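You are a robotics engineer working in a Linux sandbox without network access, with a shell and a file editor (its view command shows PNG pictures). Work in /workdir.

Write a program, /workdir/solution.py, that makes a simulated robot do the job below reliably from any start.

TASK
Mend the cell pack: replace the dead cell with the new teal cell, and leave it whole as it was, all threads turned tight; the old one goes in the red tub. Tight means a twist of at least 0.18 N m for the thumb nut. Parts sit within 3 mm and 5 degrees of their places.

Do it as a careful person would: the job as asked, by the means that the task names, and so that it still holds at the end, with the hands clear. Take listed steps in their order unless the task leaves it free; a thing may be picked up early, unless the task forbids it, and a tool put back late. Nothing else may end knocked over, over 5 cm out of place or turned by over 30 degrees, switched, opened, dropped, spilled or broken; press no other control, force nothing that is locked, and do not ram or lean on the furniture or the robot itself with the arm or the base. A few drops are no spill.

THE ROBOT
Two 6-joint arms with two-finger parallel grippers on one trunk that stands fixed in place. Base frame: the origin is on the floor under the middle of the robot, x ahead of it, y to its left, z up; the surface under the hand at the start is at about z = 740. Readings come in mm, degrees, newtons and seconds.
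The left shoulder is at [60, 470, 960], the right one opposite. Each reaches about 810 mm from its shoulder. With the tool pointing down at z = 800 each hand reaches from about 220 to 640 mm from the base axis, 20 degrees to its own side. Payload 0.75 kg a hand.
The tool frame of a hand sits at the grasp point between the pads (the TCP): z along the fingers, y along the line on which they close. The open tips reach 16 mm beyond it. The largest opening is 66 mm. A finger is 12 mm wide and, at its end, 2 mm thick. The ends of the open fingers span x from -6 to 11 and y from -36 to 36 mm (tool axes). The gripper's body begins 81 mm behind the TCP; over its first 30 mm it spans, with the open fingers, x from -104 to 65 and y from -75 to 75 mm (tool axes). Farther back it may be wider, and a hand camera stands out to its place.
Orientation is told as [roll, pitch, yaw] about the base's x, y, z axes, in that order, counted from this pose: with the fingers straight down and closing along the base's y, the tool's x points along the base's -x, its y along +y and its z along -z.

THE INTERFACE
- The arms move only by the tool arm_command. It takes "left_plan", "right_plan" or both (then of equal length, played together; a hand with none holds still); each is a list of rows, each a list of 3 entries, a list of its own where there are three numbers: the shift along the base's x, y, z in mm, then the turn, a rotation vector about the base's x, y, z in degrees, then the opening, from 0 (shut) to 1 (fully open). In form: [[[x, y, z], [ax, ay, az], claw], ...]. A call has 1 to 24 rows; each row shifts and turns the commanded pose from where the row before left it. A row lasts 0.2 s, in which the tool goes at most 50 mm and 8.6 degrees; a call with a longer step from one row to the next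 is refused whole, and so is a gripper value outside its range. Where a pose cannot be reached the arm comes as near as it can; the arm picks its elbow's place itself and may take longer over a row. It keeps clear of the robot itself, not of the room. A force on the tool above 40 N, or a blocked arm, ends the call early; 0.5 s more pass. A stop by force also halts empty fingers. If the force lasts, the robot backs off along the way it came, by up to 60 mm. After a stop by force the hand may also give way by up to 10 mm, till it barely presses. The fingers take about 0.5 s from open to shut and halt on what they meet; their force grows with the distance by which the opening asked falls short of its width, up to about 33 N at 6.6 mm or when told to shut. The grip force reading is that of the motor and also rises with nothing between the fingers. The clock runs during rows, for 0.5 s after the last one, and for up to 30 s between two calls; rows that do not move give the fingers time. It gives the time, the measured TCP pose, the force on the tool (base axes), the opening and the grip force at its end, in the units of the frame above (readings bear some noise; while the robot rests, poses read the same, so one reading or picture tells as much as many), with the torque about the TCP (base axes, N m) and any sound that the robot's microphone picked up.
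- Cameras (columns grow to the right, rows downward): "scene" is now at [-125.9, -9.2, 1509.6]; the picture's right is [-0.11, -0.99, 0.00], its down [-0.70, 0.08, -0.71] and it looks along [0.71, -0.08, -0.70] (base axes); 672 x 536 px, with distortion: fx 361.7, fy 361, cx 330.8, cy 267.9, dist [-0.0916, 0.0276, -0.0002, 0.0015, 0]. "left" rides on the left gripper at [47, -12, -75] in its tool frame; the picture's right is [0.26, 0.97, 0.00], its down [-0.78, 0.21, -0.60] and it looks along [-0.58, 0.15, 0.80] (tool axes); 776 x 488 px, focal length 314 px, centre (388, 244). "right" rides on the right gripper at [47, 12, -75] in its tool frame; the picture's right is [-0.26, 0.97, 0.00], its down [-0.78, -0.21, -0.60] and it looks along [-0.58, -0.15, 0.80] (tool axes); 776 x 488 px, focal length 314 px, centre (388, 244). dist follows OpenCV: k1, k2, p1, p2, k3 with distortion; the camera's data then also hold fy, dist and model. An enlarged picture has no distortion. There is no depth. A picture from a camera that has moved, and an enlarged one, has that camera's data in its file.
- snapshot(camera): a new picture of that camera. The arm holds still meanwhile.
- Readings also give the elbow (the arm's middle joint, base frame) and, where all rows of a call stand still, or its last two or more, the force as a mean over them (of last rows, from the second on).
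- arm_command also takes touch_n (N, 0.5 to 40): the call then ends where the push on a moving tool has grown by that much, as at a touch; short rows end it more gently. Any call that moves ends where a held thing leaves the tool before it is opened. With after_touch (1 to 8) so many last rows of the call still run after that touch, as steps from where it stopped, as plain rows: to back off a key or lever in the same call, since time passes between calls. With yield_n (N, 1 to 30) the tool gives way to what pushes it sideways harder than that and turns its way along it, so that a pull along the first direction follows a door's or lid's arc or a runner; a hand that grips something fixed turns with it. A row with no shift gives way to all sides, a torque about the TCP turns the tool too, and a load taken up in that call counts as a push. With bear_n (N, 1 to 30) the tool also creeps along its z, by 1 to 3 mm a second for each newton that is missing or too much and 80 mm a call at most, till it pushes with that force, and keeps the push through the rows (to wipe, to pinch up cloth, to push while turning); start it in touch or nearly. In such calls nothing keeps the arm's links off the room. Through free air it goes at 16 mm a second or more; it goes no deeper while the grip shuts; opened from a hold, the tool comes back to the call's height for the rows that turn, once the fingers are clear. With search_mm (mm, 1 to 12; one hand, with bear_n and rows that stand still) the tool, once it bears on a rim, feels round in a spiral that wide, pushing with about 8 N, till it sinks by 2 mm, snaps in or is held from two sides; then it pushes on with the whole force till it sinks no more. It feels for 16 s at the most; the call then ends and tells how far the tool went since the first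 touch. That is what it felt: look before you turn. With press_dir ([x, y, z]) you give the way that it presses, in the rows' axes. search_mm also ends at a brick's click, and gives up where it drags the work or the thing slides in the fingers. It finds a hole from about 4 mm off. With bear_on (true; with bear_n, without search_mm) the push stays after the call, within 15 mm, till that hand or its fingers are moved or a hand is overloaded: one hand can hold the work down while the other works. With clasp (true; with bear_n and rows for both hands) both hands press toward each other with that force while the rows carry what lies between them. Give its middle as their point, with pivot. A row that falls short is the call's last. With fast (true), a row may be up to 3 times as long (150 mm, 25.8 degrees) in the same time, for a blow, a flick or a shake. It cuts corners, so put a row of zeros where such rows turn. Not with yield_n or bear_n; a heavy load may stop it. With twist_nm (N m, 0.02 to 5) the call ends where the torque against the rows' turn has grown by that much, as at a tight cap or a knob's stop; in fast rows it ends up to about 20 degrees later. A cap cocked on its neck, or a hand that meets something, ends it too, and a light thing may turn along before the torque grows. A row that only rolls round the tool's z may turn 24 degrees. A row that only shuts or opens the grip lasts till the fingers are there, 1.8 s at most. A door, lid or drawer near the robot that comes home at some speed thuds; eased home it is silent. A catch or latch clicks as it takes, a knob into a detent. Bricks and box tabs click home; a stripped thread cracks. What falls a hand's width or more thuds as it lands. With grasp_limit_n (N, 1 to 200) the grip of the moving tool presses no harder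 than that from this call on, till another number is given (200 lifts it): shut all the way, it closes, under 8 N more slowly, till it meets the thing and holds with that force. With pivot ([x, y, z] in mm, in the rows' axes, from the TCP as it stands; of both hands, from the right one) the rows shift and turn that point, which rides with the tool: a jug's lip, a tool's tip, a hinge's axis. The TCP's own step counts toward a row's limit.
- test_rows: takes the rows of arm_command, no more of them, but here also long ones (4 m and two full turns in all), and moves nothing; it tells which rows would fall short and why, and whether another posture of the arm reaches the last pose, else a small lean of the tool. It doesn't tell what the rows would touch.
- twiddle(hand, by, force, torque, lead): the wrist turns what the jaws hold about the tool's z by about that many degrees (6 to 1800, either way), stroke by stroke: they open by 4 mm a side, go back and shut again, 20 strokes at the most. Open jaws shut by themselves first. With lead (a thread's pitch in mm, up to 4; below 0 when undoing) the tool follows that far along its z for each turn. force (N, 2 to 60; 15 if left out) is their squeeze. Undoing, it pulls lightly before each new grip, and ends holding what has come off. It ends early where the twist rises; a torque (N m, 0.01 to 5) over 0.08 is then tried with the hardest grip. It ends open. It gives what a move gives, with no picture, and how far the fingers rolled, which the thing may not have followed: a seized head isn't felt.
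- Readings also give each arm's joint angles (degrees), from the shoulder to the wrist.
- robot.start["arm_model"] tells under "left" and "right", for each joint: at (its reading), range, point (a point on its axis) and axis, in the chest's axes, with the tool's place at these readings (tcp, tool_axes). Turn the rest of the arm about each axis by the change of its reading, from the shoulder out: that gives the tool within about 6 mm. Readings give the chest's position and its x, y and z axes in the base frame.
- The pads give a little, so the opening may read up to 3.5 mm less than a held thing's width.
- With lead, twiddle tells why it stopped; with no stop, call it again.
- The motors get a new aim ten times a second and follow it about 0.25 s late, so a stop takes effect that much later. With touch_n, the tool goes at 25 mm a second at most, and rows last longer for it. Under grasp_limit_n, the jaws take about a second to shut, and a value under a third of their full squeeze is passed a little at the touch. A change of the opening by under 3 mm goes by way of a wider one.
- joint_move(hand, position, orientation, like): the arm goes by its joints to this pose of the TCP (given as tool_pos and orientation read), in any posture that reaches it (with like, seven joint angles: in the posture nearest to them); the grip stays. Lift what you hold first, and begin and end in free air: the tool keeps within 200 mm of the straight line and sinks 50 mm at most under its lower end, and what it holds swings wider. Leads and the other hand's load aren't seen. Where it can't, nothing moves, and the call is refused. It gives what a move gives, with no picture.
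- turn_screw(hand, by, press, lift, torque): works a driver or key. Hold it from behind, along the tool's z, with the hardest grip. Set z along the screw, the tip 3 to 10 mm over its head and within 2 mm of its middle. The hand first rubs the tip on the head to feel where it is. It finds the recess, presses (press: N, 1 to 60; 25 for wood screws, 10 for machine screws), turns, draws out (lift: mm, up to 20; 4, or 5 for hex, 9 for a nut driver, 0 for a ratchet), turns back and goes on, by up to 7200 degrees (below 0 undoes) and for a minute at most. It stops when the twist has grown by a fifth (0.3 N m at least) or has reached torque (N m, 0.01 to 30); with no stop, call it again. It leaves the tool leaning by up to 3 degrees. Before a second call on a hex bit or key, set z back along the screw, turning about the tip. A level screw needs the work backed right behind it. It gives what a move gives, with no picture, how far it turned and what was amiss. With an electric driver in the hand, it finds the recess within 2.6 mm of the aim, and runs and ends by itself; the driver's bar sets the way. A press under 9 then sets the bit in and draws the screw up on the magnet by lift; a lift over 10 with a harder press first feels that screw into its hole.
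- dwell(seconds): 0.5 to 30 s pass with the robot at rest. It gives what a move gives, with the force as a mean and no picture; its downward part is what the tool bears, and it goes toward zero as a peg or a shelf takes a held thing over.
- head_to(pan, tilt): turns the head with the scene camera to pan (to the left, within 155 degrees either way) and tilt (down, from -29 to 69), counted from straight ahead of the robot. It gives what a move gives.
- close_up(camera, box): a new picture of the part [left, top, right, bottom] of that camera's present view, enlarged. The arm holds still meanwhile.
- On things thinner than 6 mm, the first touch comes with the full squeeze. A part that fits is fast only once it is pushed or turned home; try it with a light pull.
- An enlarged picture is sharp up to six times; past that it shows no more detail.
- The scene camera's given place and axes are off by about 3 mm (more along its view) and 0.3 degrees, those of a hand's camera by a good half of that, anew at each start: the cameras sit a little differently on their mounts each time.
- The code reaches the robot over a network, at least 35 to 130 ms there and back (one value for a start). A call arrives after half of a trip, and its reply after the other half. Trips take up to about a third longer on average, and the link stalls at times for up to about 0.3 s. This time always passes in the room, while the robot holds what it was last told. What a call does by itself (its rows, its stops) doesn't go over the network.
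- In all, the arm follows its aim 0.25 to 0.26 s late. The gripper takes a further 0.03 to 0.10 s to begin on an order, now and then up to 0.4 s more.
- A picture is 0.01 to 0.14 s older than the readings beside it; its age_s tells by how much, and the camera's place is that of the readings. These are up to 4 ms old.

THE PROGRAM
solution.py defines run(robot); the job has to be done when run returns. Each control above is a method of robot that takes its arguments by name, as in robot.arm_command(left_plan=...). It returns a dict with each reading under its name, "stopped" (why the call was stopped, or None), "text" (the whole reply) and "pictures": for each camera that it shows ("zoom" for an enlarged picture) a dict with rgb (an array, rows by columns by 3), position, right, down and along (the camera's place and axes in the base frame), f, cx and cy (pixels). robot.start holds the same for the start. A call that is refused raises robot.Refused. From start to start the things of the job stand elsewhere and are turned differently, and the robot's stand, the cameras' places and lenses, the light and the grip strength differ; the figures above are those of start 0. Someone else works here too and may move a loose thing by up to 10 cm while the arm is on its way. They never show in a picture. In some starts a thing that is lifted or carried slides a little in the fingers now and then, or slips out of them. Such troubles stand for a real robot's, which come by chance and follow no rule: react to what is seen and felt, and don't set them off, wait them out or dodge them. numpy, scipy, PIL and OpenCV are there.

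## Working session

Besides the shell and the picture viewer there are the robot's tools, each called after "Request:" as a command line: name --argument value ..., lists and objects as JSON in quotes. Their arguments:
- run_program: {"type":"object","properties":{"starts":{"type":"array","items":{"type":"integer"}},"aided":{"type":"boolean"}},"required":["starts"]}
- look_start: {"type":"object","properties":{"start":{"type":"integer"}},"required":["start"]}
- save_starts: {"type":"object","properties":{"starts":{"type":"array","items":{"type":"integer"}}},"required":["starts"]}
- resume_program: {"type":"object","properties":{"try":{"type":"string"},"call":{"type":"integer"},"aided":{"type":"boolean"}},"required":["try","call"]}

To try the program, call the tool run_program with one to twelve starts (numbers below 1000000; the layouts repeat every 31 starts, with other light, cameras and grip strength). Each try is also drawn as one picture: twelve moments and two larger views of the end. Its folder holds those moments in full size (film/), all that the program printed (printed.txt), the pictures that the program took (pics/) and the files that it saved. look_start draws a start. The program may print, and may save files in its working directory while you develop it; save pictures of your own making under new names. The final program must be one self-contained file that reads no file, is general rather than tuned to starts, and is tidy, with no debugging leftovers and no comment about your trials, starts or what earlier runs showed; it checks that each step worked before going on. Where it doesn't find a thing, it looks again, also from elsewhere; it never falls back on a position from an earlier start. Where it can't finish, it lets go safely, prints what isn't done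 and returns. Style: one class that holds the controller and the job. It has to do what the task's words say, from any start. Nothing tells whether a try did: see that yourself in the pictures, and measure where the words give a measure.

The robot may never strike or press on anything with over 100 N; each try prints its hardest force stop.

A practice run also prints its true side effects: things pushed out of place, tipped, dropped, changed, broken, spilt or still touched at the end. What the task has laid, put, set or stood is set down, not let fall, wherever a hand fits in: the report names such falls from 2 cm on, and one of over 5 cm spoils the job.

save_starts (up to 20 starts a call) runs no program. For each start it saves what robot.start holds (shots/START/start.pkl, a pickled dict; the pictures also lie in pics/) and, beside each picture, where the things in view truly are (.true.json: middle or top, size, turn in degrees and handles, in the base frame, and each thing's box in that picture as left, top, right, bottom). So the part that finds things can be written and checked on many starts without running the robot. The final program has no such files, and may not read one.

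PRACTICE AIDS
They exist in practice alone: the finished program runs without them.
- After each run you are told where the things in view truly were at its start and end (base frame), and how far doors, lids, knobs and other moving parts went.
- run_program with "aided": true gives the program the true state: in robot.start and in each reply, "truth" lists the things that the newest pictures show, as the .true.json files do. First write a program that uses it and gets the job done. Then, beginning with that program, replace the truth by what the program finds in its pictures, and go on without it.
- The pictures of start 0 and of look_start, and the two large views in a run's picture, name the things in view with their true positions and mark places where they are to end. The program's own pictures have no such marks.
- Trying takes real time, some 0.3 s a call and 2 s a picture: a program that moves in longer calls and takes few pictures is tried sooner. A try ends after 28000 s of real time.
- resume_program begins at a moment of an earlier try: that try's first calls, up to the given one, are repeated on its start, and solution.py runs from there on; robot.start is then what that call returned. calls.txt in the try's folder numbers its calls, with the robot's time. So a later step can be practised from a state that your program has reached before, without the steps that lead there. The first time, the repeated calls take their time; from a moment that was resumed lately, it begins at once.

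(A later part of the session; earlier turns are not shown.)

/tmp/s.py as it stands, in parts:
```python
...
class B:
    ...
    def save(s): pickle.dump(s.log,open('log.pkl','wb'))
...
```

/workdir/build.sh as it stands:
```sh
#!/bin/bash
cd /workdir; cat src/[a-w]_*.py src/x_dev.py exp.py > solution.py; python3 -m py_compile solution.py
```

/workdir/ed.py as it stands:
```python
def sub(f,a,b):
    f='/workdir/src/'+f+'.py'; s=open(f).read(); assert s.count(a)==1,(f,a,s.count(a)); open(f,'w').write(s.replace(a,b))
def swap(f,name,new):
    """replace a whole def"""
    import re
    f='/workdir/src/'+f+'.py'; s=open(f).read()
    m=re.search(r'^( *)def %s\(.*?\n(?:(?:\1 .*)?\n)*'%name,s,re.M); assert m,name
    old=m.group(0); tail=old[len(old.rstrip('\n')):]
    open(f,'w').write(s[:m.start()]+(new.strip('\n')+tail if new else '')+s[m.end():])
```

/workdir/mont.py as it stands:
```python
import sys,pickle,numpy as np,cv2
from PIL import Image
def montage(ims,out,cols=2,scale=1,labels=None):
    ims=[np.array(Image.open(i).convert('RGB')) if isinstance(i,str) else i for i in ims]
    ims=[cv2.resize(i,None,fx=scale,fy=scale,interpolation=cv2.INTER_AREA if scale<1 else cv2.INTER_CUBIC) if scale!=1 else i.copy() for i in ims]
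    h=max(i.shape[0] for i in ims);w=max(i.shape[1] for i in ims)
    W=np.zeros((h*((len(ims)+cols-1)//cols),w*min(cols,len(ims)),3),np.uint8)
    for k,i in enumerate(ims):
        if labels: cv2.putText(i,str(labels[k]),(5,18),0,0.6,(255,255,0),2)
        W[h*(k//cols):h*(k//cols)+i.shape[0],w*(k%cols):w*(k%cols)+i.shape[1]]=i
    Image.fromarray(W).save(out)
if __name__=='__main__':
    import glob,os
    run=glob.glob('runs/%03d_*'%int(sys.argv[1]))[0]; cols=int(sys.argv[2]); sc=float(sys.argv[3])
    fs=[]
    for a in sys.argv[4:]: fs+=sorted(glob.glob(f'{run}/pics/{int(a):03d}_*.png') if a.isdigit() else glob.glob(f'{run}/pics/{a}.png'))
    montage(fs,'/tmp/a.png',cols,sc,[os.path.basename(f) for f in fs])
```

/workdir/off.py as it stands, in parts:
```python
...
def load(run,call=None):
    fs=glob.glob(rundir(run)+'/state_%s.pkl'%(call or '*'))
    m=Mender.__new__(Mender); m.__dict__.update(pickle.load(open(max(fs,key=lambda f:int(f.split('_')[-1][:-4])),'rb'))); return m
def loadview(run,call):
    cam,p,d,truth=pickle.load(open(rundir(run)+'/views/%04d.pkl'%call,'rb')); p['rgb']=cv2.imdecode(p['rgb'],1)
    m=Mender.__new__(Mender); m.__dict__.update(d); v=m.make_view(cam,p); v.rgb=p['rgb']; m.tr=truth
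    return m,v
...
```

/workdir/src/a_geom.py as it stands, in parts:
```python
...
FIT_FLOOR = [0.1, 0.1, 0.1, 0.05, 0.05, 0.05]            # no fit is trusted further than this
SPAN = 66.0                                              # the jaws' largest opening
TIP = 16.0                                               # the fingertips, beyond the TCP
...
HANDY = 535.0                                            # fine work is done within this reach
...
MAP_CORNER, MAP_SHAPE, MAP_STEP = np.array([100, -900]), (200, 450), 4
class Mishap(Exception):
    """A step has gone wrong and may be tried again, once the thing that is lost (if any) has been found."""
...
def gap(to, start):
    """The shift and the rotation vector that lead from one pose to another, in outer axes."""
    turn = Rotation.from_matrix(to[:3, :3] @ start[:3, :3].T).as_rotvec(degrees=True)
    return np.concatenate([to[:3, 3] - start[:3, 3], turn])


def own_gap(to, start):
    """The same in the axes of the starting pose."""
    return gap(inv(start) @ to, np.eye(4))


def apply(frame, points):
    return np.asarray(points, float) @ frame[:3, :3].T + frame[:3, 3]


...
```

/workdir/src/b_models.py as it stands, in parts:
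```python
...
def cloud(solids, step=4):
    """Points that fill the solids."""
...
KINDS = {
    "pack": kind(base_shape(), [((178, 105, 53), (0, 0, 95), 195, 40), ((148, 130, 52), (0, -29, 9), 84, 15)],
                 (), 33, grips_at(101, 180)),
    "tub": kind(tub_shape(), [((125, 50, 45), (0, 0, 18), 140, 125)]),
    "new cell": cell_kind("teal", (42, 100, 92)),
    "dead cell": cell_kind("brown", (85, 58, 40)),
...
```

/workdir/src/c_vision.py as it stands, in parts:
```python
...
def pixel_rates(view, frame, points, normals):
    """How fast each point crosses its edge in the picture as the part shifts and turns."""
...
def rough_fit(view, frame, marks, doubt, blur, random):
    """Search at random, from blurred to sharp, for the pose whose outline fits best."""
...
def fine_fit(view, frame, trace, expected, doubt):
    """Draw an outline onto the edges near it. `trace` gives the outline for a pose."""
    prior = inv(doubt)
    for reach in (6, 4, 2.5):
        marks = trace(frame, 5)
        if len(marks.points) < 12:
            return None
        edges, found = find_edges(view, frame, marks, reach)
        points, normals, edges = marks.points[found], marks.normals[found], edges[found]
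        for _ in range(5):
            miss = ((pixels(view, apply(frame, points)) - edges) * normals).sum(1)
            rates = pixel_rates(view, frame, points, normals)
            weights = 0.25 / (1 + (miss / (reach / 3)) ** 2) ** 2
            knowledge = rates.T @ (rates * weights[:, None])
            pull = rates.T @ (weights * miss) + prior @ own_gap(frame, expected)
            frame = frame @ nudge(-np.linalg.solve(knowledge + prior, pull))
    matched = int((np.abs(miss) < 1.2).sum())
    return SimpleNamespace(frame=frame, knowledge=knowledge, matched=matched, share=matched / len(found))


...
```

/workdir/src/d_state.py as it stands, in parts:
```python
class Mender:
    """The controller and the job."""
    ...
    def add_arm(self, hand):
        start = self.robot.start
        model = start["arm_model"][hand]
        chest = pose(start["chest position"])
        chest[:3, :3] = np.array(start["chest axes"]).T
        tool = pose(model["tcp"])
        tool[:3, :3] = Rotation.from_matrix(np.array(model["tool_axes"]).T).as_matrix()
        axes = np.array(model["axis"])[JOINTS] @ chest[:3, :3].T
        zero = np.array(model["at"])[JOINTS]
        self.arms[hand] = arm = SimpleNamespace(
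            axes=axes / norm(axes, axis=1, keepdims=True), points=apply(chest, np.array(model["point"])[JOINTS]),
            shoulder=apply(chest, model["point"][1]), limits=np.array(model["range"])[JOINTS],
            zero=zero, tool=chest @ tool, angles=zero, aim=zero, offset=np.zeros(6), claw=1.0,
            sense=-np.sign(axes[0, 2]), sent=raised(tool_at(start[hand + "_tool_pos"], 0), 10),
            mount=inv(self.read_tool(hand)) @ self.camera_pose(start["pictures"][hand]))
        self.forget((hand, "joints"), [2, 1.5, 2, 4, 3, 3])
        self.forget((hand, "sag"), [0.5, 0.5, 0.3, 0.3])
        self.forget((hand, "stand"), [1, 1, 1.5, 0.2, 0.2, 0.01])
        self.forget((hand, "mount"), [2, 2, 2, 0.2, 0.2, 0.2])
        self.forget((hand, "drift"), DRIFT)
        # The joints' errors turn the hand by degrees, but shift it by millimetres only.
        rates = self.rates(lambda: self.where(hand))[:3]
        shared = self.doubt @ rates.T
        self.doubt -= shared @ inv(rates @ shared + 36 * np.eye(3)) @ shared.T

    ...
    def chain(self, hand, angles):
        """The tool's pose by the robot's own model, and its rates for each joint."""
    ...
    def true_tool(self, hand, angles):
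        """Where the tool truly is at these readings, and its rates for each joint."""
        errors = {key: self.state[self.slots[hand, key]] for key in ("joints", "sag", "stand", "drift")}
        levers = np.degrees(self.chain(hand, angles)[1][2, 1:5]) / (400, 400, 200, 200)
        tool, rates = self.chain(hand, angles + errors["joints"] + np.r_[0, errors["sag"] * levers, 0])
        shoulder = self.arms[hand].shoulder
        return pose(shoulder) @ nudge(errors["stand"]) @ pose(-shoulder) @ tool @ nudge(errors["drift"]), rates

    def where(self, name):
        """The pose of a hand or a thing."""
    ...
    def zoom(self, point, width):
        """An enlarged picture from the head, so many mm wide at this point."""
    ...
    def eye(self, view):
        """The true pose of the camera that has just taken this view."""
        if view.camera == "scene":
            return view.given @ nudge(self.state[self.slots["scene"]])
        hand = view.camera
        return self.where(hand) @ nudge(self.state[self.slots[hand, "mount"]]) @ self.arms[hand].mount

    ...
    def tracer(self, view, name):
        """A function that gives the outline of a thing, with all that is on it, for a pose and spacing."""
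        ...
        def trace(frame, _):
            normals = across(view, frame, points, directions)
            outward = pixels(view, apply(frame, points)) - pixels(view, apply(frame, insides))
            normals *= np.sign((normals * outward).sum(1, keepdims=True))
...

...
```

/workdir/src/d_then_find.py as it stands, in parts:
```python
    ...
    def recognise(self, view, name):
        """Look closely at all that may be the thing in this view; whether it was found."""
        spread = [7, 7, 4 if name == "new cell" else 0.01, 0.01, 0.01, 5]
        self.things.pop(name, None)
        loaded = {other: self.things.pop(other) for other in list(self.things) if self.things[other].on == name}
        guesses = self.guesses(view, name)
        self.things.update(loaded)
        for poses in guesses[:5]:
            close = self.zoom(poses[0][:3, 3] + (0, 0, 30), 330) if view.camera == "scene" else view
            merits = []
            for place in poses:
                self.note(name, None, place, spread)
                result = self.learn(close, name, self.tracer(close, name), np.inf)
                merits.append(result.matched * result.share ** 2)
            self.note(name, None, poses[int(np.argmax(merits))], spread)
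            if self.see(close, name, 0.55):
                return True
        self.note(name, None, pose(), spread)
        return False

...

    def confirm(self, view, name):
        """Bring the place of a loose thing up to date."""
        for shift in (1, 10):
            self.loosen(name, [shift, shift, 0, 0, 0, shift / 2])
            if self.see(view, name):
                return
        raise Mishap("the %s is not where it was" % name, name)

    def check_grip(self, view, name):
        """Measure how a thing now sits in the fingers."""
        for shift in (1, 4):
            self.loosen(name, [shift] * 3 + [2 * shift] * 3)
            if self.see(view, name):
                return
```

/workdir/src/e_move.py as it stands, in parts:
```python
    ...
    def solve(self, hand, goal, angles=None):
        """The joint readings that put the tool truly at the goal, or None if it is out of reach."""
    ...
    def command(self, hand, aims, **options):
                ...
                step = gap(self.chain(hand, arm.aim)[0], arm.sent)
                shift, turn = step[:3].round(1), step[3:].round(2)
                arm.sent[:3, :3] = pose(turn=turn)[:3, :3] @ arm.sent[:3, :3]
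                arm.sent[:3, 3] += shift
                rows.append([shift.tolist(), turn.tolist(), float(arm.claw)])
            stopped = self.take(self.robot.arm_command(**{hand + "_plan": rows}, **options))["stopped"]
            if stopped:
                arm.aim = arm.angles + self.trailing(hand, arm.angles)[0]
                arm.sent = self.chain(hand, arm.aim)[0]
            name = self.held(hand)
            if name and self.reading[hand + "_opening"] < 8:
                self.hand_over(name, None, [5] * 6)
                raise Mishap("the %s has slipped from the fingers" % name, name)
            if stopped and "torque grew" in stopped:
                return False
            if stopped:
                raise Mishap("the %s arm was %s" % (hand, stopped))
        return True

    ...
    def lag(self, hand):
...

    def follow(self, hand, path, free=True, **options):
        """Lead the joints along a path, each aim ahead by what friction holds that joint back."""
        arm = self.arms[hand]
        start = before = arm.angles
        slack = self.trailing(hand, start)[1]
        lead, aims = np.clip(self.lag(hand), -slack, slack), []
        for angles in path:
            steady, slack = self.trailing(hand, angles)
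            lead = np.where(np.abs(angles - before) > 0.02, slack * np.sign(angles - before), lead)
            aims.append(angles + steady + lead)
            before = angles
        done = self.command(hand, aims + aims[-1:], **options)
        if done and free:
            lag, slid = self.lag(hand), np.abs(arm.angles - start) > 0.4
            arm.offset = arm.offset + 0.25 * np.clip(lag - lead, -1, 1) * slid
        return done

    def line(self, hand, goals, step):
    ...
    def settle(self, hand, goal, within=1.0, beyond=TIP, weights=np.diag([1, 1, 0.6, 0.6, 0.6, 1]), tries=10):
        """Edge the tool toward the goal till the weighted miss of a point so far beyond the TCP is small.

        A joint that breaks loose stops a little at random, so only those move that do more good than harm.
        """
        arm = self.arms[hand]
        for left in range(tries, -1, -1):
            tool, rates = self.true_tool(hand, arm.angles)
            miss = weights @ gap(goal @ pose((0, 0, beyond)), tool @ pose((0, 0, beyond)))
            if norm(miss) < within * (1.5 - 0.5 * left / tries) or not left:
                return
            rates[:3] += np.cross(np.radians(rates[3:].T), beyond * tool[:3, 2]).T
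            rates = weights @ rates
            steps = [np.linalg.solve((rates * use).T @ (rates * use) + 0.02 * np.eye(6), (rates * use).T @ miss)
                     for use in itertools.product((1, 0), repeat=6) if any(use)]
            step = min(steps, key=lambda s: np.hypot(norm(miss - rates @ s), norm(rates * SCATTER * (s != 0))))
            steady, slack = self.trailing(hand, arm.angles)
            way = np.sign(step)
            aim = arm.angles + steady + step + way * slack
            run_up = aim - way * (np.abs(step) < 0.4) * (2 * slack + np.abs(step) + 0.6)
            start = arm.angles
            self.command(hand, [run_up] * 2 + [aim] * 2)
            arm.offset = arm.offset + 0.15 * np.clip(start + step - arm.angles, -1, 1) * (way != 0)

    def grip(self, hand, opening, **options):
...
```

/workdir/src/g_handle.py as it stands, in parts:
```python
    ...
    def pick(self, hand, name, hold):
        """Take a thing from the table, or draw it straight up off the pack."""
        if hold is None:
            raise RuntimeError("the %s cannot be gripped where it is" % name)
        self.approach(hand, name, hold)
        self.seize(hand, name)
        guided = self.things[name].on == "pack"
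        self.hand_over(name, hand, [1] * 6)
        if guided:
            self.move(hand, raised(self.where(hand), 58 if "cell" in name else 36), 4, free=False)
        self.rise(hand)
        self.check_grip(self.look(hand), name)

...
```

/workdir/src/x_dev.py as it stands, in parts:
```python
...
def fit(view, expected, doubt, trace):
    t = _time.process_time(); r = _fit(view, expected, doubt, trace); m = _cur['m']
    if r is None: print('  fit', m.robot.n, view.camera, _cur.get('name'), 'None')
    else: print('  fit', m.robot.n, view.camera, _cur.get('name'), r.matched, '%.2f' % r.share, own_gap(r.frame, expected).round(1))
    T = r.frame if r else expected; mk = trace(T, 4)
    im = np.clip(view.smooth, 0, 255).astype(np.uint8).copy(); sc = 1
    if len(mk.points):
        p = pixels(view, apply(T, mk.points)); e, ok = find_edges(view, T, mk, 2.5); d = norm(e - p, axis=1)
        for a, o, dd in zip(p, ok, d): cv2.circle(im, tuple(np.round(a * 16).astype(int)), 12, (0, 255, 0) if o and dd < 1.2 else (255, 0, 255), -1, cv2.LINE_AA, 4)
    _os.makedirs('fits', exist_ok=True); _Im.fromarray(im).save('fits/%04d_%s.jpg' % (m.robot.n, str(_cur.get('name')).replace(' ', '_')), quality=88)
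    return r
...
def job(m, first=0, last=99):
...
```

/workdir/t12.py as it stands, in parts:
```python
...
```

```bash
cd /workdir && cat > t20.py <<'E'
from off import *
for s in (29,1):
    m=load((25,s),0); L=[l for l in pickle.load(open('runs/025_start%d/moves.pkl'%s,'rb')) if l[1]=='left' and l[0]<562]
    stops=[int(l.split()[1]) for l in open('runs/025_start%d/log.txt'%s) if l.startswith('  !')]
    print(s,stops)
    for n,h,mode,k,aim,ang,off in L:
        if any(-3<=n-x<=3 for x in stops):
            A,B=m.chain(h,aim)[0],m.chain(h,ang)[0]
            print(n,'STOP' if n in stops else mode,k,'J6 %.0f'%ang[5],gap(A,B),own_gap(A,B)[3:], B[:3,3])
E
python3 t20.py
```

```text
29 [408, 420, 501, 535, 541]
405 None 24 J6 -163 [ 5.03 -4.44 10.89 -1.27 -1.34 -0.80] [-0.66  1.68  0.89] [ 319.41  236.89  858.30]
406 None 16 J6 164 [ 4.27 -4.21 11.20 -1.19 -0.95  0.50] [ 0.09  1.54 -0.43] [ 320.20  236.69  858.00]
407 None 1 J6 164 [ 4.11 -4.01 10.71 -1.18 -0.91  0.21] [ 0.06  1.50 -0.15] [ 320.30  236.59  858.19]
408 STOP 24 J6 -78 [ 4.89 -5.35 11.51 -1.32 -1.15  0.04] [-1.61 -0.68  0.05] [ 319.40  238.79  857.59]
409 None 16 J6 165 [ 4.69 -5.53 14.72 -0.88 -0.44 -0.61] [-0.18  0.94  0.65] [ 319.62  239.08  854.38]
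410 settle 4 J6 166 [ 4.11 -6.65 17.57 -1.83 -0.77 -1.31] [-0.56  1.86  1.37] [ 321.41  237.77  857.40]
411 settle 4 J6 166 [ 2.68 -4.36 13.41 -0.69 -0.03 -1.54] [-0.47  0.50  1.54] [ 321.20  236.49  855.40]
417 settle 4 J6 166 [ 5.55 -6.74  9.60 -0.61  0.00 -1.27] [-0.37  0.44  1.29] [ 318.40  238.39  855.61]
418 settle 4 J6 167 [ 5.36 -6.44 17.52 -1.50 -1.22 -1.61] [ 0.04  1.88  1.67] [ 319.51  237.48  856.69]
419 None 1 J6 167 [ 4.23 -5.14 12.16 -0.89 -0.48 -1.06] [-0.18  0.97  1.09] [ 318.61  237.89  855.79]
420 STOP 24 J6 132 [ 3.38 -4.79 11.21 -0.94 -0.49 -0.92] [ 0.40  0.95  0.96] [ 318.09  237.50  855.21]
421 None 2 J6 134 [ 3.17 -4.98 11.11 -1.05 -0.51 -2.57] [ 0.33  1.04  2.61] [ 318.31  237.69  855.30]
422 None 4 J6 135 [ 5.57 -7.24 20.92 -2.00 -1.56 -2.72] [ 1.23  2.09  2.82] [ 316.71  238.19  890.60]
498 None 16 J6 166 [ 4.29 -7.61 23.22 -2.20 -1.37 -1.77] [ 0.09  2.50  1.89] [ 421.81   76.79  861.60]
499 settle 4 J6 166 [ 2.86 -6.94 12.56 -1.38 -0.67 -2.78] [-0.08  1.39  2.85] [ 422.02   77.28  857.49]
500 None 1 J6 166 [ 4.18 -7.55 23.72 -2.12 -1.50 -2.42] [ 0.25  2.47  2.53] [ 422.71   76.49  858.30]
501 STOP 24 J6 -102 [ 4.84 -8.31 24.57 -2.25 -1.67 -2.49] [-2.65  0.21  2.65] [ 420.80   75.90  858.50]
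502 None 16 J6 167 [ -0.54 -17.63  27.38  -2.59  -0.18  -3.83] [-1.23  2.17  3.90] [ 426.22   85.29  855.69]
503 settle 4 J6 168 [  0.30 -15.69  38.97  -3.61  -1.02  -4.41] [-1.31  3.39  4.51] [ 427.71   83.28  855.89]
504 settle 4 J6 170 [ -2.62 -14.84  37.32  -2.60  -0.59  -5.08] [-1.22  2.39  5.07] [ 427.20   82.60  856.10]
532 None 1 J6 -17 [ 5.54 -8.06 26.91 -1.12 -2.36 -3.74] [-1.59 -1.70  3.93] [ 398.90   50.70  857.60]
533 None 16 J6 167 [  4.62 -10.23  25.51  -1.95  -0.36  -3.40] [-0.65  1.71  3.48] [ 399.80   52.99  859.00]
534 None 1 J6 168 [ 4.64 -9.55 21.41 -1.44 -0.02 -3.69] [-0.72  1.09  3.74] [ 400.41   52.18  862.70]
535 STOP 24 J6 164 [ 4.15 -9.49 26.36 -1.54 -1.91 -3.44] [ 1.04  2.04  3.56] [ 401.31   52.39  862.89]
536 None 16 J6 168 [  4.84 -10.19  26.26  -1.70  -2.13  -4.66] [ 1.00  2.30  4.79] [ 400.61   53.09  863.00]
537 settle 4 J6 169 [ 3.29 -8.33 18.15 -0.82 -1.27 -4.95] [ 0.66  1.11  5.01] [ 401.21   52.29  853.50]
538 settle 4 J6 170 [  4.84 -10.19  39.58  -2.23  -2.54  -5.12] [ 1.01  2.96  5.28] [ 400.81   52.59  857.49]
539 settle 4 J6 169 [ 4.29 -9.54 26.75 -1.54 -1.94 -4.94] [ 0.85  2.07  5.06] [ 400.62   52.68  857.39]
540 None 1 J6 170 [ 4.21 -9.44 26.73 -1.50 -1.92 -4.56] [ 0.84  2.05  4.67] [ 400.51   52.67  857.29]
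541 STOP 24 J6 160 [ 4.11 -9.44 26.58 -1.49 -1.84 -3.76] [ 1.16  1.87  3.86] [ 400.31   53.49  857.40]
542 None 2 J6 161 [ 4.00 -9.33 26.78 -1.45 -1.90 -5.07] [ 1.16  1.81  5.18] [ 400.42   53.37  857.20]
543 None 4 J6 162 [  5.67 -11.78  44.89  -3.05  -3.17  -5.37] [ 1.70  3.79  5.56] [ 398.53   55.87  889.20]
1 [361, 374, 493, 506]
358 None 24 J6 -163 [ 6.04  0.60 13.37 -0.19 -1.63 -0.96] [-0.24  1.61  0.96] [ 442.09  368.11  858.12]
359 None 16 J6 164 [ 4.22 -1.77 12.58 -0.63 -1.28  0.34] [ 0.12  1.42 -0.34] [ 443.90  370.50  858.91]
360 None 1 J6 164 [ 3.65 -0.38 11.33 -0.64 -1.34  0.06] [ 0.13  1.47 -0.06] [ 443.70  369.70  858.91]
361 STOP 24 J6 -121 [ 5.96 -2.63 15.03 -0.62 -1.77  0.03] [-1.70  0.80 -0.02] [ 443.00  372.91  857.71]
362 None 16 J6 165 [ 8.72 -4.47 19.53 -0.94 -1.61 -0.87] [-0.04  1.86  0.87] [ 440.19  374.80  853.21]
363 settle 4 J6 166 [ 6.27 -4.15 20.94 -1.31 -2.29 -1.24] [-0.11  2.64  1.23] [ 444.00  372.41  857.81]
364 settle 4 J6 166 [ 4.27 -3.35 15.84 -0.94 -1.04 -1.35] [-0.38  1.37  1.34] [ 442.91  372.00  856.80]
371 settle 4 J6 167 [ 7.07 -4.37 22.46 -1.39 -2.13 -1.11] [-0.23  2.57  1.04] [ 439.90  372.50  855.70]
372 settle 4 J6 167 [ 6.98 -3.87 12.29 -0.93 -0.64 -1.32] [-0.51  1.03  1.31] [ 440.41  371.61  854.40]
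373 None 1 J6 167 [ 4.84 -3.00 14.83 -0.95 -1.28 -1.21] [-0.23  1.60  1.19] [ 440.40  371.61  854.40]
374 STOP 24 J6 145 [ 4.86 -3.03 14.86 -0.94 -1.25 -0.81] [ 0.37  1.53  0.78] [ 440.58  368.90  853.61]
375 None 2 J6 147 [ 4.86 -3.13 14.87 -0.94 -1.24 -2.89] [ 0.32  1.58  2.86] [ 440.58  369.00  853.61]
376 None 4 J6 149 [ 8.19 -2.69 25.48 -1.13 -2.96 -2.96] [ 1.40  2.87  2.94] [ 438.60  367.80  890.31]
490 None 24 J6 -161 [ 7.10 -5.05 25.33 -1.24 -2.48 -3.57] [-0.66  2.72  3.55] [ 519.90  192.70  858.90]
491 None 16 J6 166 [ 6.78 -6.30 26.32 -1.73 -2.14 -2.06] [ 0.34  2.76  2.02] [ 520.22  193.98  857.91]
492 None 1 J6 167 [ 6.36 -3.77 26.63 -1.62 -2.31 -2.75] [ 0.49  2.78  2.75] [ 520.50  191.70  856.91]
493 STOP 24 J6 -69 [ 7.13 -6.28 26.67 -1.62 -2.39 -2.93] [-2.58 -1.20  2.97] [ 519.02  195.20  856.70]
494 None 16 J6 168 [ 7.67 -7.31 30.36 -1.08 -0.50 -3.91] [-0.58  1.12  3.89] [ 518.41  196.30  853.00]
495 settle 4 J6 170 [ 7.08 -7.52 21.66 -0.94  0.15 -4.23] [-0.94  0.56  4.19] [ 519.10  195.70  852.10]
496 settle 4 J6 170 [ 6.33 -7.98 21.84 -1.22  0.51 -4.05] [-1.37  0.53  4.00] [ 519.51  195.70  851.30]
503 settle 4 J6 170 [ 7.11 -7.91 22.68 -0.70  0.43 -4.36] [-0.93  0.31  4.33] [ 519.10  194.70  853.40]
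504 settle 4 J6 169 [ 8.59 -5.60 22.15 -0.98  0.39 -4.24] [-1.10  0.41  4.21] [ 518.60  193.61  853.70]
505 None 1 J6 170 [ 7.14 -7.49 32.46 -1.36 -1.05 -4.29] [-0.47  1.75  4.25] [ 519.21  193.30  849.60]
506 STOP 24 J6 157 [ 8.11 -8.03 28.55 -1.54 -1.67 -3.85] [ 0.27  2.32  3.81] [ 519.89  189.31  849.61]
507 None 2 J6 157 [ 8.00 -7.92 28.45 -1.52 -1.68 -4.15] [ 0.25  2.32  4.11] [ 519.99  189.20  849.71]
508 None 4 J6 158 [ 10.21 -10.91  45.69  -2.67  -3.81  -4.94] [ 1.28  4.51  4.91] [ 517.30  192.40  889.60]
```

```bash
cd /workdir && cat > t21.py <<'E'
from off import *
for s in (29,1,5,0):
    X=[];Y=[];G=[];N=[]
    for f in sorted(glob.glob('runs/025_start%d/views/*.pkl'%s)):
        n=int(f[-8:-4])
        if n>562: continue
        d=pickle.load(open(f,'rb'))[2]; m=Mender.__new__(Mender); m.__dict__.update(d); a=m.arms['left']; r=m.reading
        T,J=m.chain('left',a.angles)
        tau=np.degrees(J[:3]).T@np.array(r['left_contact_force'])/1000+J[3:].T@np.array(r['left_moment'])
        if X and np.allclose(a.aim-a.angles,Y[-1]): continue
        X.append(tau);Y.append(a.aim-a.angles);G.append(np.degrees(J[2])/400);N.append(n)
    X,Y,G,N=map(np.array,(X,Y,G,N)); ok=(N<(240 if s==0 else 358))
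    print(s,ok.sum()); R=[]
    for j in range(6):
        A=np.c_[X[:,j],G[:,j],np.ones(len(X))]; c=np.linalg.solve(A[ok].T@A[ok]+1e-4*np.eye(3),A[ok].T@Y[ok,j]); r=Y[:,j]-A@c; R.append(r)
        print(j,c,'%.2f'%r[ok].std(),'%.2f'%Y[ok,j].std())
    if s==29:
        for n,r in zip(N,np.array(R).T):
            if n>370: print(n,r)
E
python3 t21.py
```

```text
29 64
0 [-0.06  0.00  0.22] 0.28 0.28
1 [-0.33  0.26 -0.56] 0.80 1.03
2 [-0.13  1.80 -0.07] 0.40 0.61
3 [ -0.74 -16.36  -0.03] 0.27 0.44
4 [ 0.00  0.80  1.01] 0.43 0.44
5 [-1.74  0.84  0.36] 0.49 0.49
371 [-0.32 -0.26 -0.23  0.43  0.11 -0.61]
374 [-0.17 -1.03 -0.34  0.17  0.12 -0.07]
423 [-0.25 -0.33 -0.54  0.91  0.59 -3.30]
427 [ 0.34  1.03 -0.28 -0.25  0.48 -1.88]
429 [ 0.53 -0.23 -0.08 -0.57  0.11 -1.64]
433 [ 0.26 -0.26 -0.73 -0.14  0.66 -1.83]
435 [-0.04  2.18 -1.58  0.69  1.35 -2.42]
438 [-0.30  0.38 -1.68  0.85  1.08 -2.96]
453 [-0.27  0.03 -1.99  0.65  1.42 -2.79]
456 [-0.03  1.36 -1.62  0.41  1.11 -2.35]
519 [ 0.31  1.10 -2.50 -0.27  1.24 -3.00]
544 [ 0.24  0.01 -3.38  0.03  1.82 -5.14]
548 [-0.07 -0.99 -2.95  0.67  2.49 -5.72]
561 [ 0.02  1.50 -5.69  0.70  4.16 -5.78]
1 67
0 [-0.07  0.00  0.18] 0.23 0.24
1 [-0.30  0.73 -0.38] 0.81 1.04
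2 [-0.12  2.44  0.62] 0.35 0.55
3 [-0.07 -1.54 -0.25] 0.22 0.23
4 [ 0.03 -3.27  0.89] 0.38 0.39
5 [-2.55 -1.01  0.37] 0.37 0.38
5 67
0 [-0.02  0.00  0.10] 0.17 0.17
1 [-0.37  0.40 -0.67] 0.86 1.13
2 [-0.12  1.88  0.37] 0.37 0.57
3 [-0.14 -3.02 -0.05] 0.26 0.32
4 [-0.04 -1.33  0.86] 0.35 0.37
5 [-2.00  1.04  0.17] 0.43 0.44
0 30
0 [-0.21  0.00  0.24] 0.28 0.29
1 [-0.32 -0.10 -1.11] 0.86 1.00
2 [-0.14  3.04  1.20] 0.37 0.58
3 [  1.19 -15.87  -0.65] 0.29 0.37
4 [  0.03 -22.57   0.43] 0.37 0.42
5 [-4.24  0.13  0.39] 0.38 0.40
```

```bash
cd /workdir && cat >> off.py <<'E'
def drawmap(m,extra=()):
    g=m.ground; im=np.stack([g*100+30]*3,-1).astype(np.uint8)
    def ix(p): 
        i=np.clip(((np.atleast_2d(p)[:,:2]-MAP_CORNER)/MAP_STEP).round().astype(int),0,np.array(MAP_SHAPE)-1); return i[:,0],i[:,1]
    for n,t in m.things.items():
        if t.on is None: im[ix(apply(m.where(n),cloud(t.solids)))]=(200,60,60)
    for n,T in extra:
        if T is not None: im[ix(apply(T,KINDS[n].points))]=(60,60,220)
    a=np.radians(np.arange(0,360,.3))
    for r in (300,HANDY): im[ix(m.arms[m.main].shoulder[:2]+r*np.c_[np.cos(a),np.sin(a)])]=(0,160,0)
    return np.ascontiguousarray(im[::-1,::-1][30:,:330])
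E
python3 -c "
from off import *
from PIL import Image
m=load((25,0),254)
a=cv2.resize(drawmap(m),None,fx=3,fy=3,interpolation=0); Image.fromarray(a).save('/tmp/b.png')
print(sorted(glob.glob('runs/025_start0/views/*'))[:8])
_,v=loadview((25,0),10); Image.fromarray(v.rgb).save('/tmp/c.png')
montage(['/tmp/b.png','/tmp/c.png'],'/tmp/a.png',2,1.0)
"; cat t14.py; ls runs | grep 019 | tr '\n' ' '
```

```text
['runs/025_start0/views/0005.pkl', 'runs/025_start0/views/0006.pkl', 'runs/025_start0/views/0007.pkl', 'runs/025_start0/views/0008.pkl', 'runs/025_start0/views/0009.pkl', 'runs/025_start0/views/0010.pkl', 'runs/025_start0/views/0012.pkl', 'runs/025_start0/views/0014.pkl']
from t12 import *
for s in S:
    m,v=loadview((19,s),5); T=truth(s); g=lambda n:[t for t in T if t['name']==n]
    b=g('cell pack base')[0]; c=max(g('teal cell'),key=lambda t:norm(np.array(t['centre'])-b['centre'])); tub=g('reject tub')[0]
    out=[s]
    for n,t in (('pack',b),('tub',tub),('new cell',c)):
        G=m.guesses(v,n); out.append('|'+n)
        for P in G: out.append('(%d %d %d)'%(*(P[0][:2,3]-t['centre'][:2]),(heading(P[0][:3,0])-t['yaw']+45)%90-45))
        m.note(n,None,yawed(t['yaw'],t['centre'][:2]+[TABLE]),[1]*6)
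        if n=='pack':
            m.note('cells','pack',pose((0,0,13)),[1]*6,row_shape(SOCKETS)); m.note('cover','pack',pose((0,0,88)),[1]*6); m.see(v,'pack',.3)
    print(*out)
019_start0 019_start1 019_start13 019_start14 019_start17 019_start18 019_start2 019_start22 019_start24 019_start29 019_start30 019_start8 
```

View /tmp/a.png

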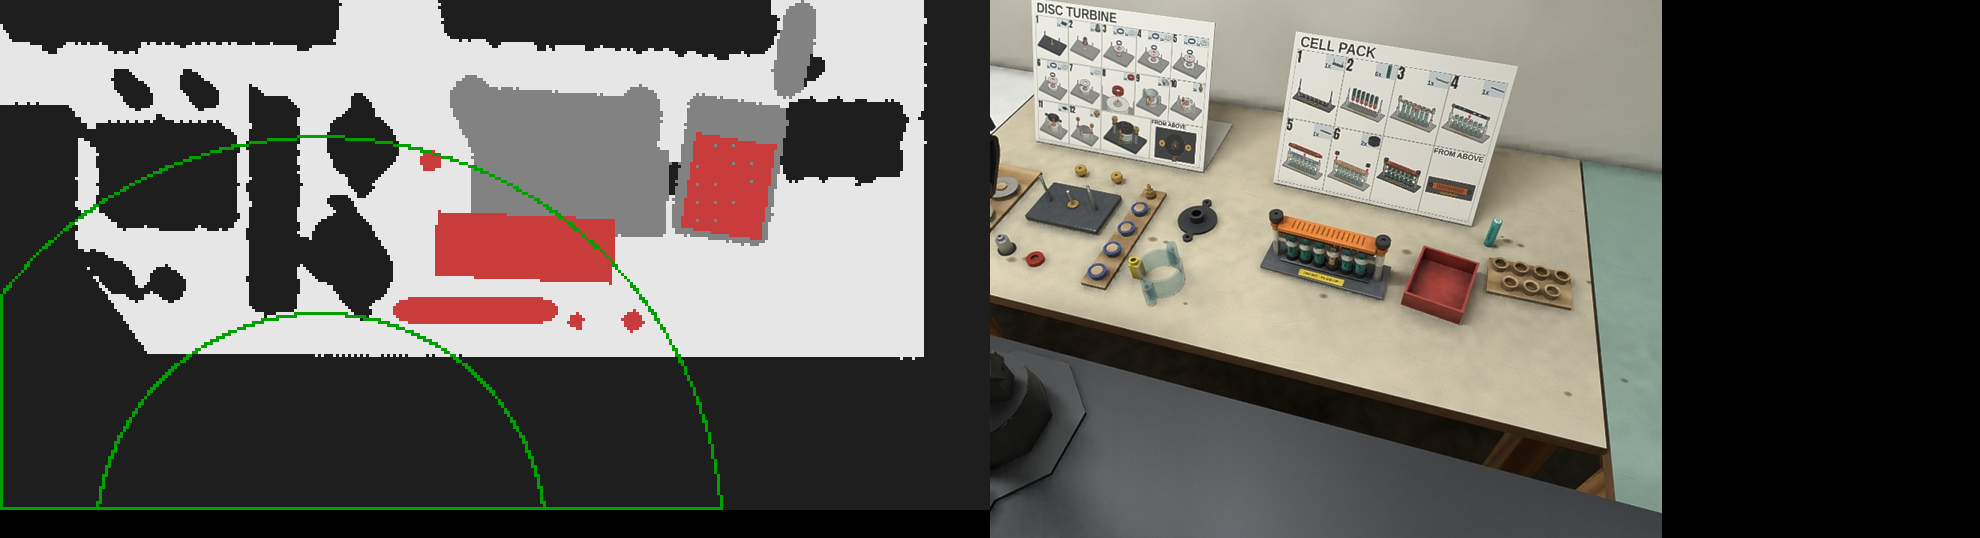

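```bash
cd /workdir && ./lg 25_0 | awk '/MARK 6/,/MARK 7/' | cut -c1-120; python3 -c "
from off import *
from PIL import Image
L=pickle.load(open('runs/025_start0/moves.pkl','rb'))
m,v=loadview((25,0),238)
for n,h,mode,k,aim,ang,off in L:
    if 235<=n<=244: print(n,mode,k,ang,aim-ang,m.true_tool(h,ang)[0][:3,3])
print(m.reading['left_contact_force'], inv(m.where('cover'))@m.where('left'))
Image.fromarray(v.rgb).save('/tmp/c.png')
"; ls runs/025_start0/film; grep -E "^ *(239|240|241|242) " runs/025_start0/calls.txt
```

```text
MARK 6 take off the cover 224 t 445.9
 fit 228 left pack 520 0.99 [0.8 0. 0.1 0. -0. 0.3]
 fit 228 left cover 379 1.00 [0. -0. 0. 0. -0. 0.]
 settle 229 2 [1.4 0. 1.] [0.6 -0.6 -0.1 -0.3 -1. 0.]
 approach 231 left cover [448. 199. 845.] yaw -93 lean 1 [36. 32. 85. -3. 62. -59.] 0.6s
 seize 232 32.9 32.8 0.0s
 fit 235 left cover 524 0.98 [-0.1 -0.1 0.2 -0.6 -0.2 0.2]
 best_spot 235 left cover 4.2 [365. 265. 740.] yaw -90 lean 0 0.3s
 fit 238 left cover 532 0.99 [0. -0. -0. -0.2 -0. -0.1]
 settle 239 0 [0.1 1. 0.4] [0.1 1. 0.4 0.1 -0.5 0.1]
 ! 241 arm_command stopped in row 1 (left hand): the force on the tool passed its limit at 40 N (the readings are from a
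the left arm was stopped in row 1 (left hand): the force on the tool passed its limit at 40 N (the readings are from aft
MARK 7 take off the board 242 t 476.9
236 None 8 [ 34.87   9.93 110.96  -2.80  58.09 -58.07] [ 0.31 -2.13 -0.39 -0.62  0.40  1.15] [ 366.07  266.34  891.87]
237 None 7 [ 35.11  23.78 116.08  -2.90  39.19 -57.76] [ 0.54 -0.43 -0.17 -0.64  0.28  1.02] [ 365.96  265.11  781.59]
239 None 4 [ 35.32  26.32 116.17  -2.89  36.68 -57.71] [ 0.40 -0.53  0.07 -0.88 -0.16  1.31] [ 364.95  264.15  764.88]
240 None 6 [ 35.42  27.57 116.16  -2.99  35.45 -57.41] [ 0.31 -0.12  0.07 -0.79 -0.76  1.02] [ 364.74  263.83  756.87]
242 None 11 [ 35.52   9.70 111.59  -3.12  57.91 -56.91] [ 0.05 -1.73 -2.07  0.08  0.93  0.36] [ 361.83  265.38  890.54]
243 None 2 [ 35.50   9.69 111.49  -3.09  57.99 -56.93] [ 0.07 -1.72 -1.97  0.05  0.85  0.38] [ 362.13  265.17  891.04]
244 None 8 [ 36.43  27.60  83.57  -3.17  67.88 -59.10] [ 0.30 -0.02 -2.09 -0.10  0.64  0.52] [ 445.59  199.53  890.55]
[2.4, -0.5, 4.7] [[-1.00  0.00 -0.00 -0.10]
 [ 0.00  1.00 -0.01  0.06]
 [ 0.00 -0.01 -1.00 17.24]
 [ 0.00  0.00  0.00  1.00]]
00_0s.png
01_18s.png
02_43s.png
03_73s.png
04_97s.png
05_123s.png
06_168s.png
07_213s.png
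08_266s.png
09_337s.png
10_418s.png
11_493s.png
239 471.4 s arm_command
240 473.2 s arm_command
241 474.1 s arm_command
242 476.9 s arm_command
```

```bash
cd /workdir && ./lg 25_0 | awk '/MARK 7/,0' | head -5; python3 -c "
from mont import montage
montage(['/tmp/c.png','runs/025_start0/film/11_493s.png'],'/tmp/a.png',2,1.0)"
```

```text
MARK 7 take off the board 242 t 476.9
 fit 245 left pack 286 0.85 [0. -0.3 -0. 0.1 -0. -0.]
 fit 247 left pack 321 0.88 [-0. 0.3 -0. 0.1 0. -0.]
 fit 247 left board 130 0.81 [0. -0.1 -0. 0. 0. 0.]
 settle 248 2 [2. -0.5 2.2] [0.2 0.6 -0.3 -0. 0.7 -0.]
```

View /tmp/a.png

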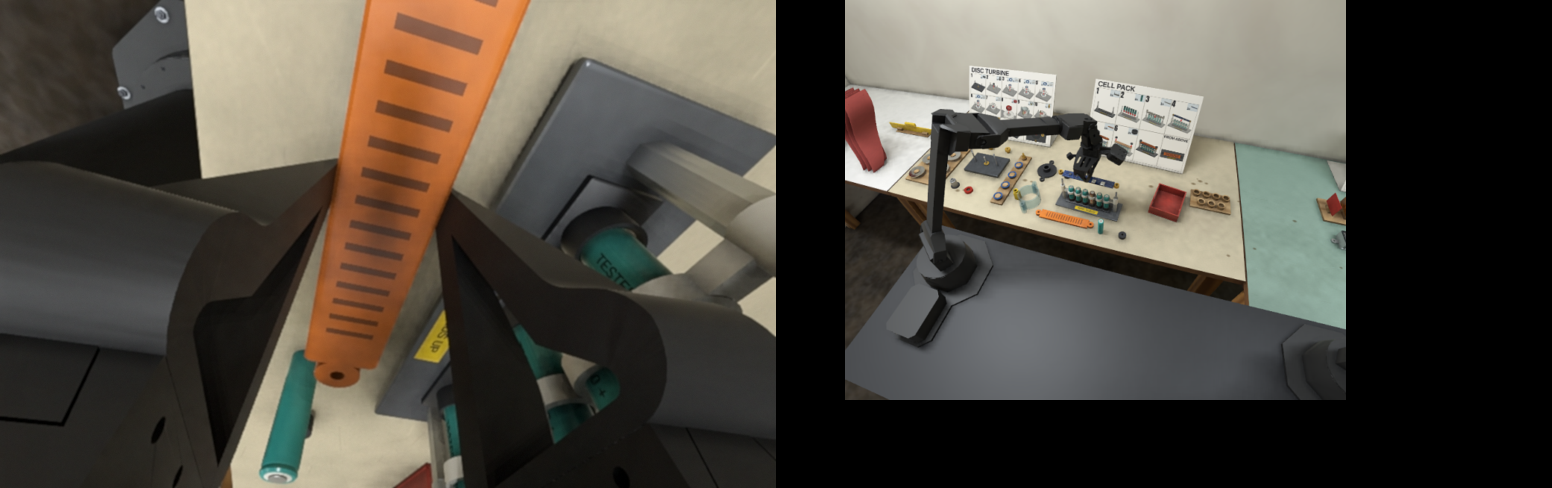

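```bash
cd /workdir && cp -r src src_025 && cat > e1.py <<'E'
from ed import *
swap('c_vision','fit','''
def fit(view, expected, doubts, trace):
    """The best fit of an outline near the expected pose, or None if too little of it shows.

    As long as the fit is poor, the search widens from one of these covariances to the next.
    """
    marks = trace(expected, 8)
    if len(marks.points) < 8:
        return None
    rates = pixel_rates(view, expected, marks.points, marks.normals)
    random = np.random.default_rng(0)
    some = random.permutation(len(marks.points))[:200]
    marks = SimpleNamespace(points=marks.points[some], normals=marks.normals[some], keys=marks.keys[some])
    best = fine_fit(view, expected, trace, expected, doubts[0])
    for doubt in doubts:
        unsure = np.sqrt(np.mean(((rates @ doubt) * rates).sum(1)))
        for _ in range(4 if unsure > 5 else 1):
            if best and best.share > 0.93:
                return best
            start = rough_fit(view, expected, marks, doubt, np.clip(unsure / 3, 2, 8), random)
            other = fine_fit(view, start, trace, expected, doubt)
            if other and (not best or other.merit > best.merit * (1 if doubt is doubts[0] else 1.15)):
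                best = other
    return best
''')
sub('c_vision',"matched=matched, share=matched / len(found))","share=matched / len(found),\n                           merit=matched ** 2 / len(found), doubt=doubt)")
swap('d_state','learn','''
    def learn(self, view, name, trace, least, stray=None):
        """Fit an outline; if at least this share of it matches, the state takes the result in.

        `stray` is the spread by which the thing may have been moved unnoticed.
        """
        def measure():
            return inv(self.eye(view)) @ self.where(name)

        rates = self.rates(measure)
        floor = np.diag(np.square(FIT_FLOOR))
        doubts = [rates @ self.doubt @ rates.T + floor]
        doubts += [doubts[0] + self.covariance(name, stray)] if stray else []
        result = fit(view, measure(), doubts, trace) or SimpleNamespace(merit=0, share=0)
        if result.share < least:
            return result
        if result.doubt is not doubts[0]:
            self.loosen(name, stray)
        shared, doubt = self.doubt @ rates.T, result.doubt
        gain, kept = shared @ inv(doubt), floor @ inv(doubt) @ own_gap(result.frame, measure())
        for _ in range(3):
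            self.state += shared @ np.linalg.solve(doubt - 0.99 * floor, own_gap(result.frame, measure()) - kept)
        self.doubt -= gain @ (doubt - inv(inv(doubt) + result.knowledge)) @ gain.T
        self.doubt = (self.doubt + self.doubt.T) / 2
        return result
''')
swap('d_state','loosen','''
    def covariance(self, key, spread):
        """A thing's spread is given in the base's axes."""
        axes = np.kron(np.eye(2), self.where(key)[:3, :3]) if key in self.things else np.eye(len(spread))
        return axes.T * np.square(spread) @ axes

    def loosen(self, key, spread):
        """Grow less sure of a part of the state."""
        self.doubt[np.ix_(self.slots[key], self.slots[key])] += self.covariance(key, spread)
''')
swap('d_state','see','''
    def see(self, view, name, least=0.5, stray=None):
        """Whether the thing shows near where it is expected; what is known of it is brought up to date."""
        return self.learn(view, name, self.tracer(view, name), least, stray).share >= least
''')
sub('d_then_find',"merits.append(result.matched * result.share ** 2)","merits.append(result.merit * result.share)")
swap('d_then_find','confirm','''
    def confirm(self, view, name):
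        """Bring the place of a loose thing up to date; the head looks if this view does not show it."""
        before = self.where(name)
        self.loosen(name, [1, 1, 0, 0, 0, 0.5])
        seen = self.see(view, name, stray=NUDGED) or self.see(self.zoom(before[:3, 3], 400), name, stray=NUDGED)
        if not seen or norm(gap(self.where(name), before)) > 18:
            raise Mishap("the %s is not where it was" % name, name)
''')
swap('d_then_find','check_grip','''
    def check_grip(self, view, name):
        """Measure how a thing now sits in the fingers."""
        self.loosen(name, [1, 1, 1, 2, 2, 2])
        self.see(view, name, stray=SLIPPED)

''')
sub('a_geom',"SPAN = 66.0 ","NUDGED = [7, 7, 0, 0, 0, 4]                              # so far a thing may be pushed on the table\nSLIPPED = [5, 5, 3, 6, 6, 4]                             # and so far it may slide in the fingers\nSPAN = 66.0 ")
# divergence of the aims
sub('d_state',"sense=-np.sign(axes[0, 2]), sent=","unsure=np.diag(np.square([0.5] * 6 + REBASED)),\n            sense=-np.sign(axes[0, 2]), sent=")
sub('a_geom',"DRIFT = ","REBASED = [4, 4, 4, 0.7, 0.7, 1.5]                       # how roughly the aim is known after a stop\nDRIFT = ")
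sub('e_move',"""                arm.sent = self.chain(hand, arm.aim)[0]
""","""                arm.sent = self.chain(hand, arm.aim)[0]
                arm.unsure += np.diag(np.square([0] * 6 + REBASED))
""")
sub('e_move',"""            lag, slid = self.lag(hand), np.abs(arm.angles - start) > 0.4
            arm.offset = arm.offset + 0.25 * np.clip(lag - lead, -1, 1) * slid
        return done
""","""            self.adapt(hand, self.lag(hand) - lead, np.abs(arm.angles - start) > 0.4)
        return done

    def adapt(self, hand, surplus, moved):
        \"\"\"Put what the moved joints trail too much down to their offsets and to the error of the aim.\"\"\"
        arm = self.arms[hand]
        tool, rates = self.chain(hand, arm.angles)
        effects = np.c_[np.eye(6), inv(rates)[:, :3], inv(rates)[:, 3:] @ tool[:3, :3]]
        arm.unsure += np.diag([0.06 ** 2] * 6 + [0] * 6)
        shared = arm.unsure @ effects[moved].T
        gain = shared @ inv(effects[moved] @ shared + 0.3 ** 2 * np.eye(moved.sum()))
        change = gain @ np.clip(surplus, -1.5, 1.5)[moved]
        arm.unsure -= gain @ shared.T
        arm.offset, arm.aim = arm.offset + change[:6], arm.aim - effects[:, 6:] @ change[6:]
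        arm.sent = self.chain(hand, arm.aim)[0]
""")
sub('e_move',"            arm.offset = arm.offset + 0.15 * np.clip(start + step - arm.angles, -1, 1) * (way != 0)\n","            self.adapt(hand, start + step - arm.angles, way != 0)\n")
sub('x_dev',"r.matched, '%.2f' % r.share,","'%.0f %.2f' % (r.merit, r.share), '' if r.doubt is doubt[0] else 'WIDE',")
E
python3 e1.py; cat > exp.py <<'E'
RESUME=None
def experiment(m): job(m,0,2)
E
./build.sh
```

```text
(no output)
```

```bash
cd /workdir && python3 -c "
from ed import *
sub('e_move','np.diag([0.06 ** 2] * 6 + [0] * 6)','np.diag([0.06] * 9 + [0.01] * 3) ** 2')" && ./build.sh
```

```text
(no output)
```

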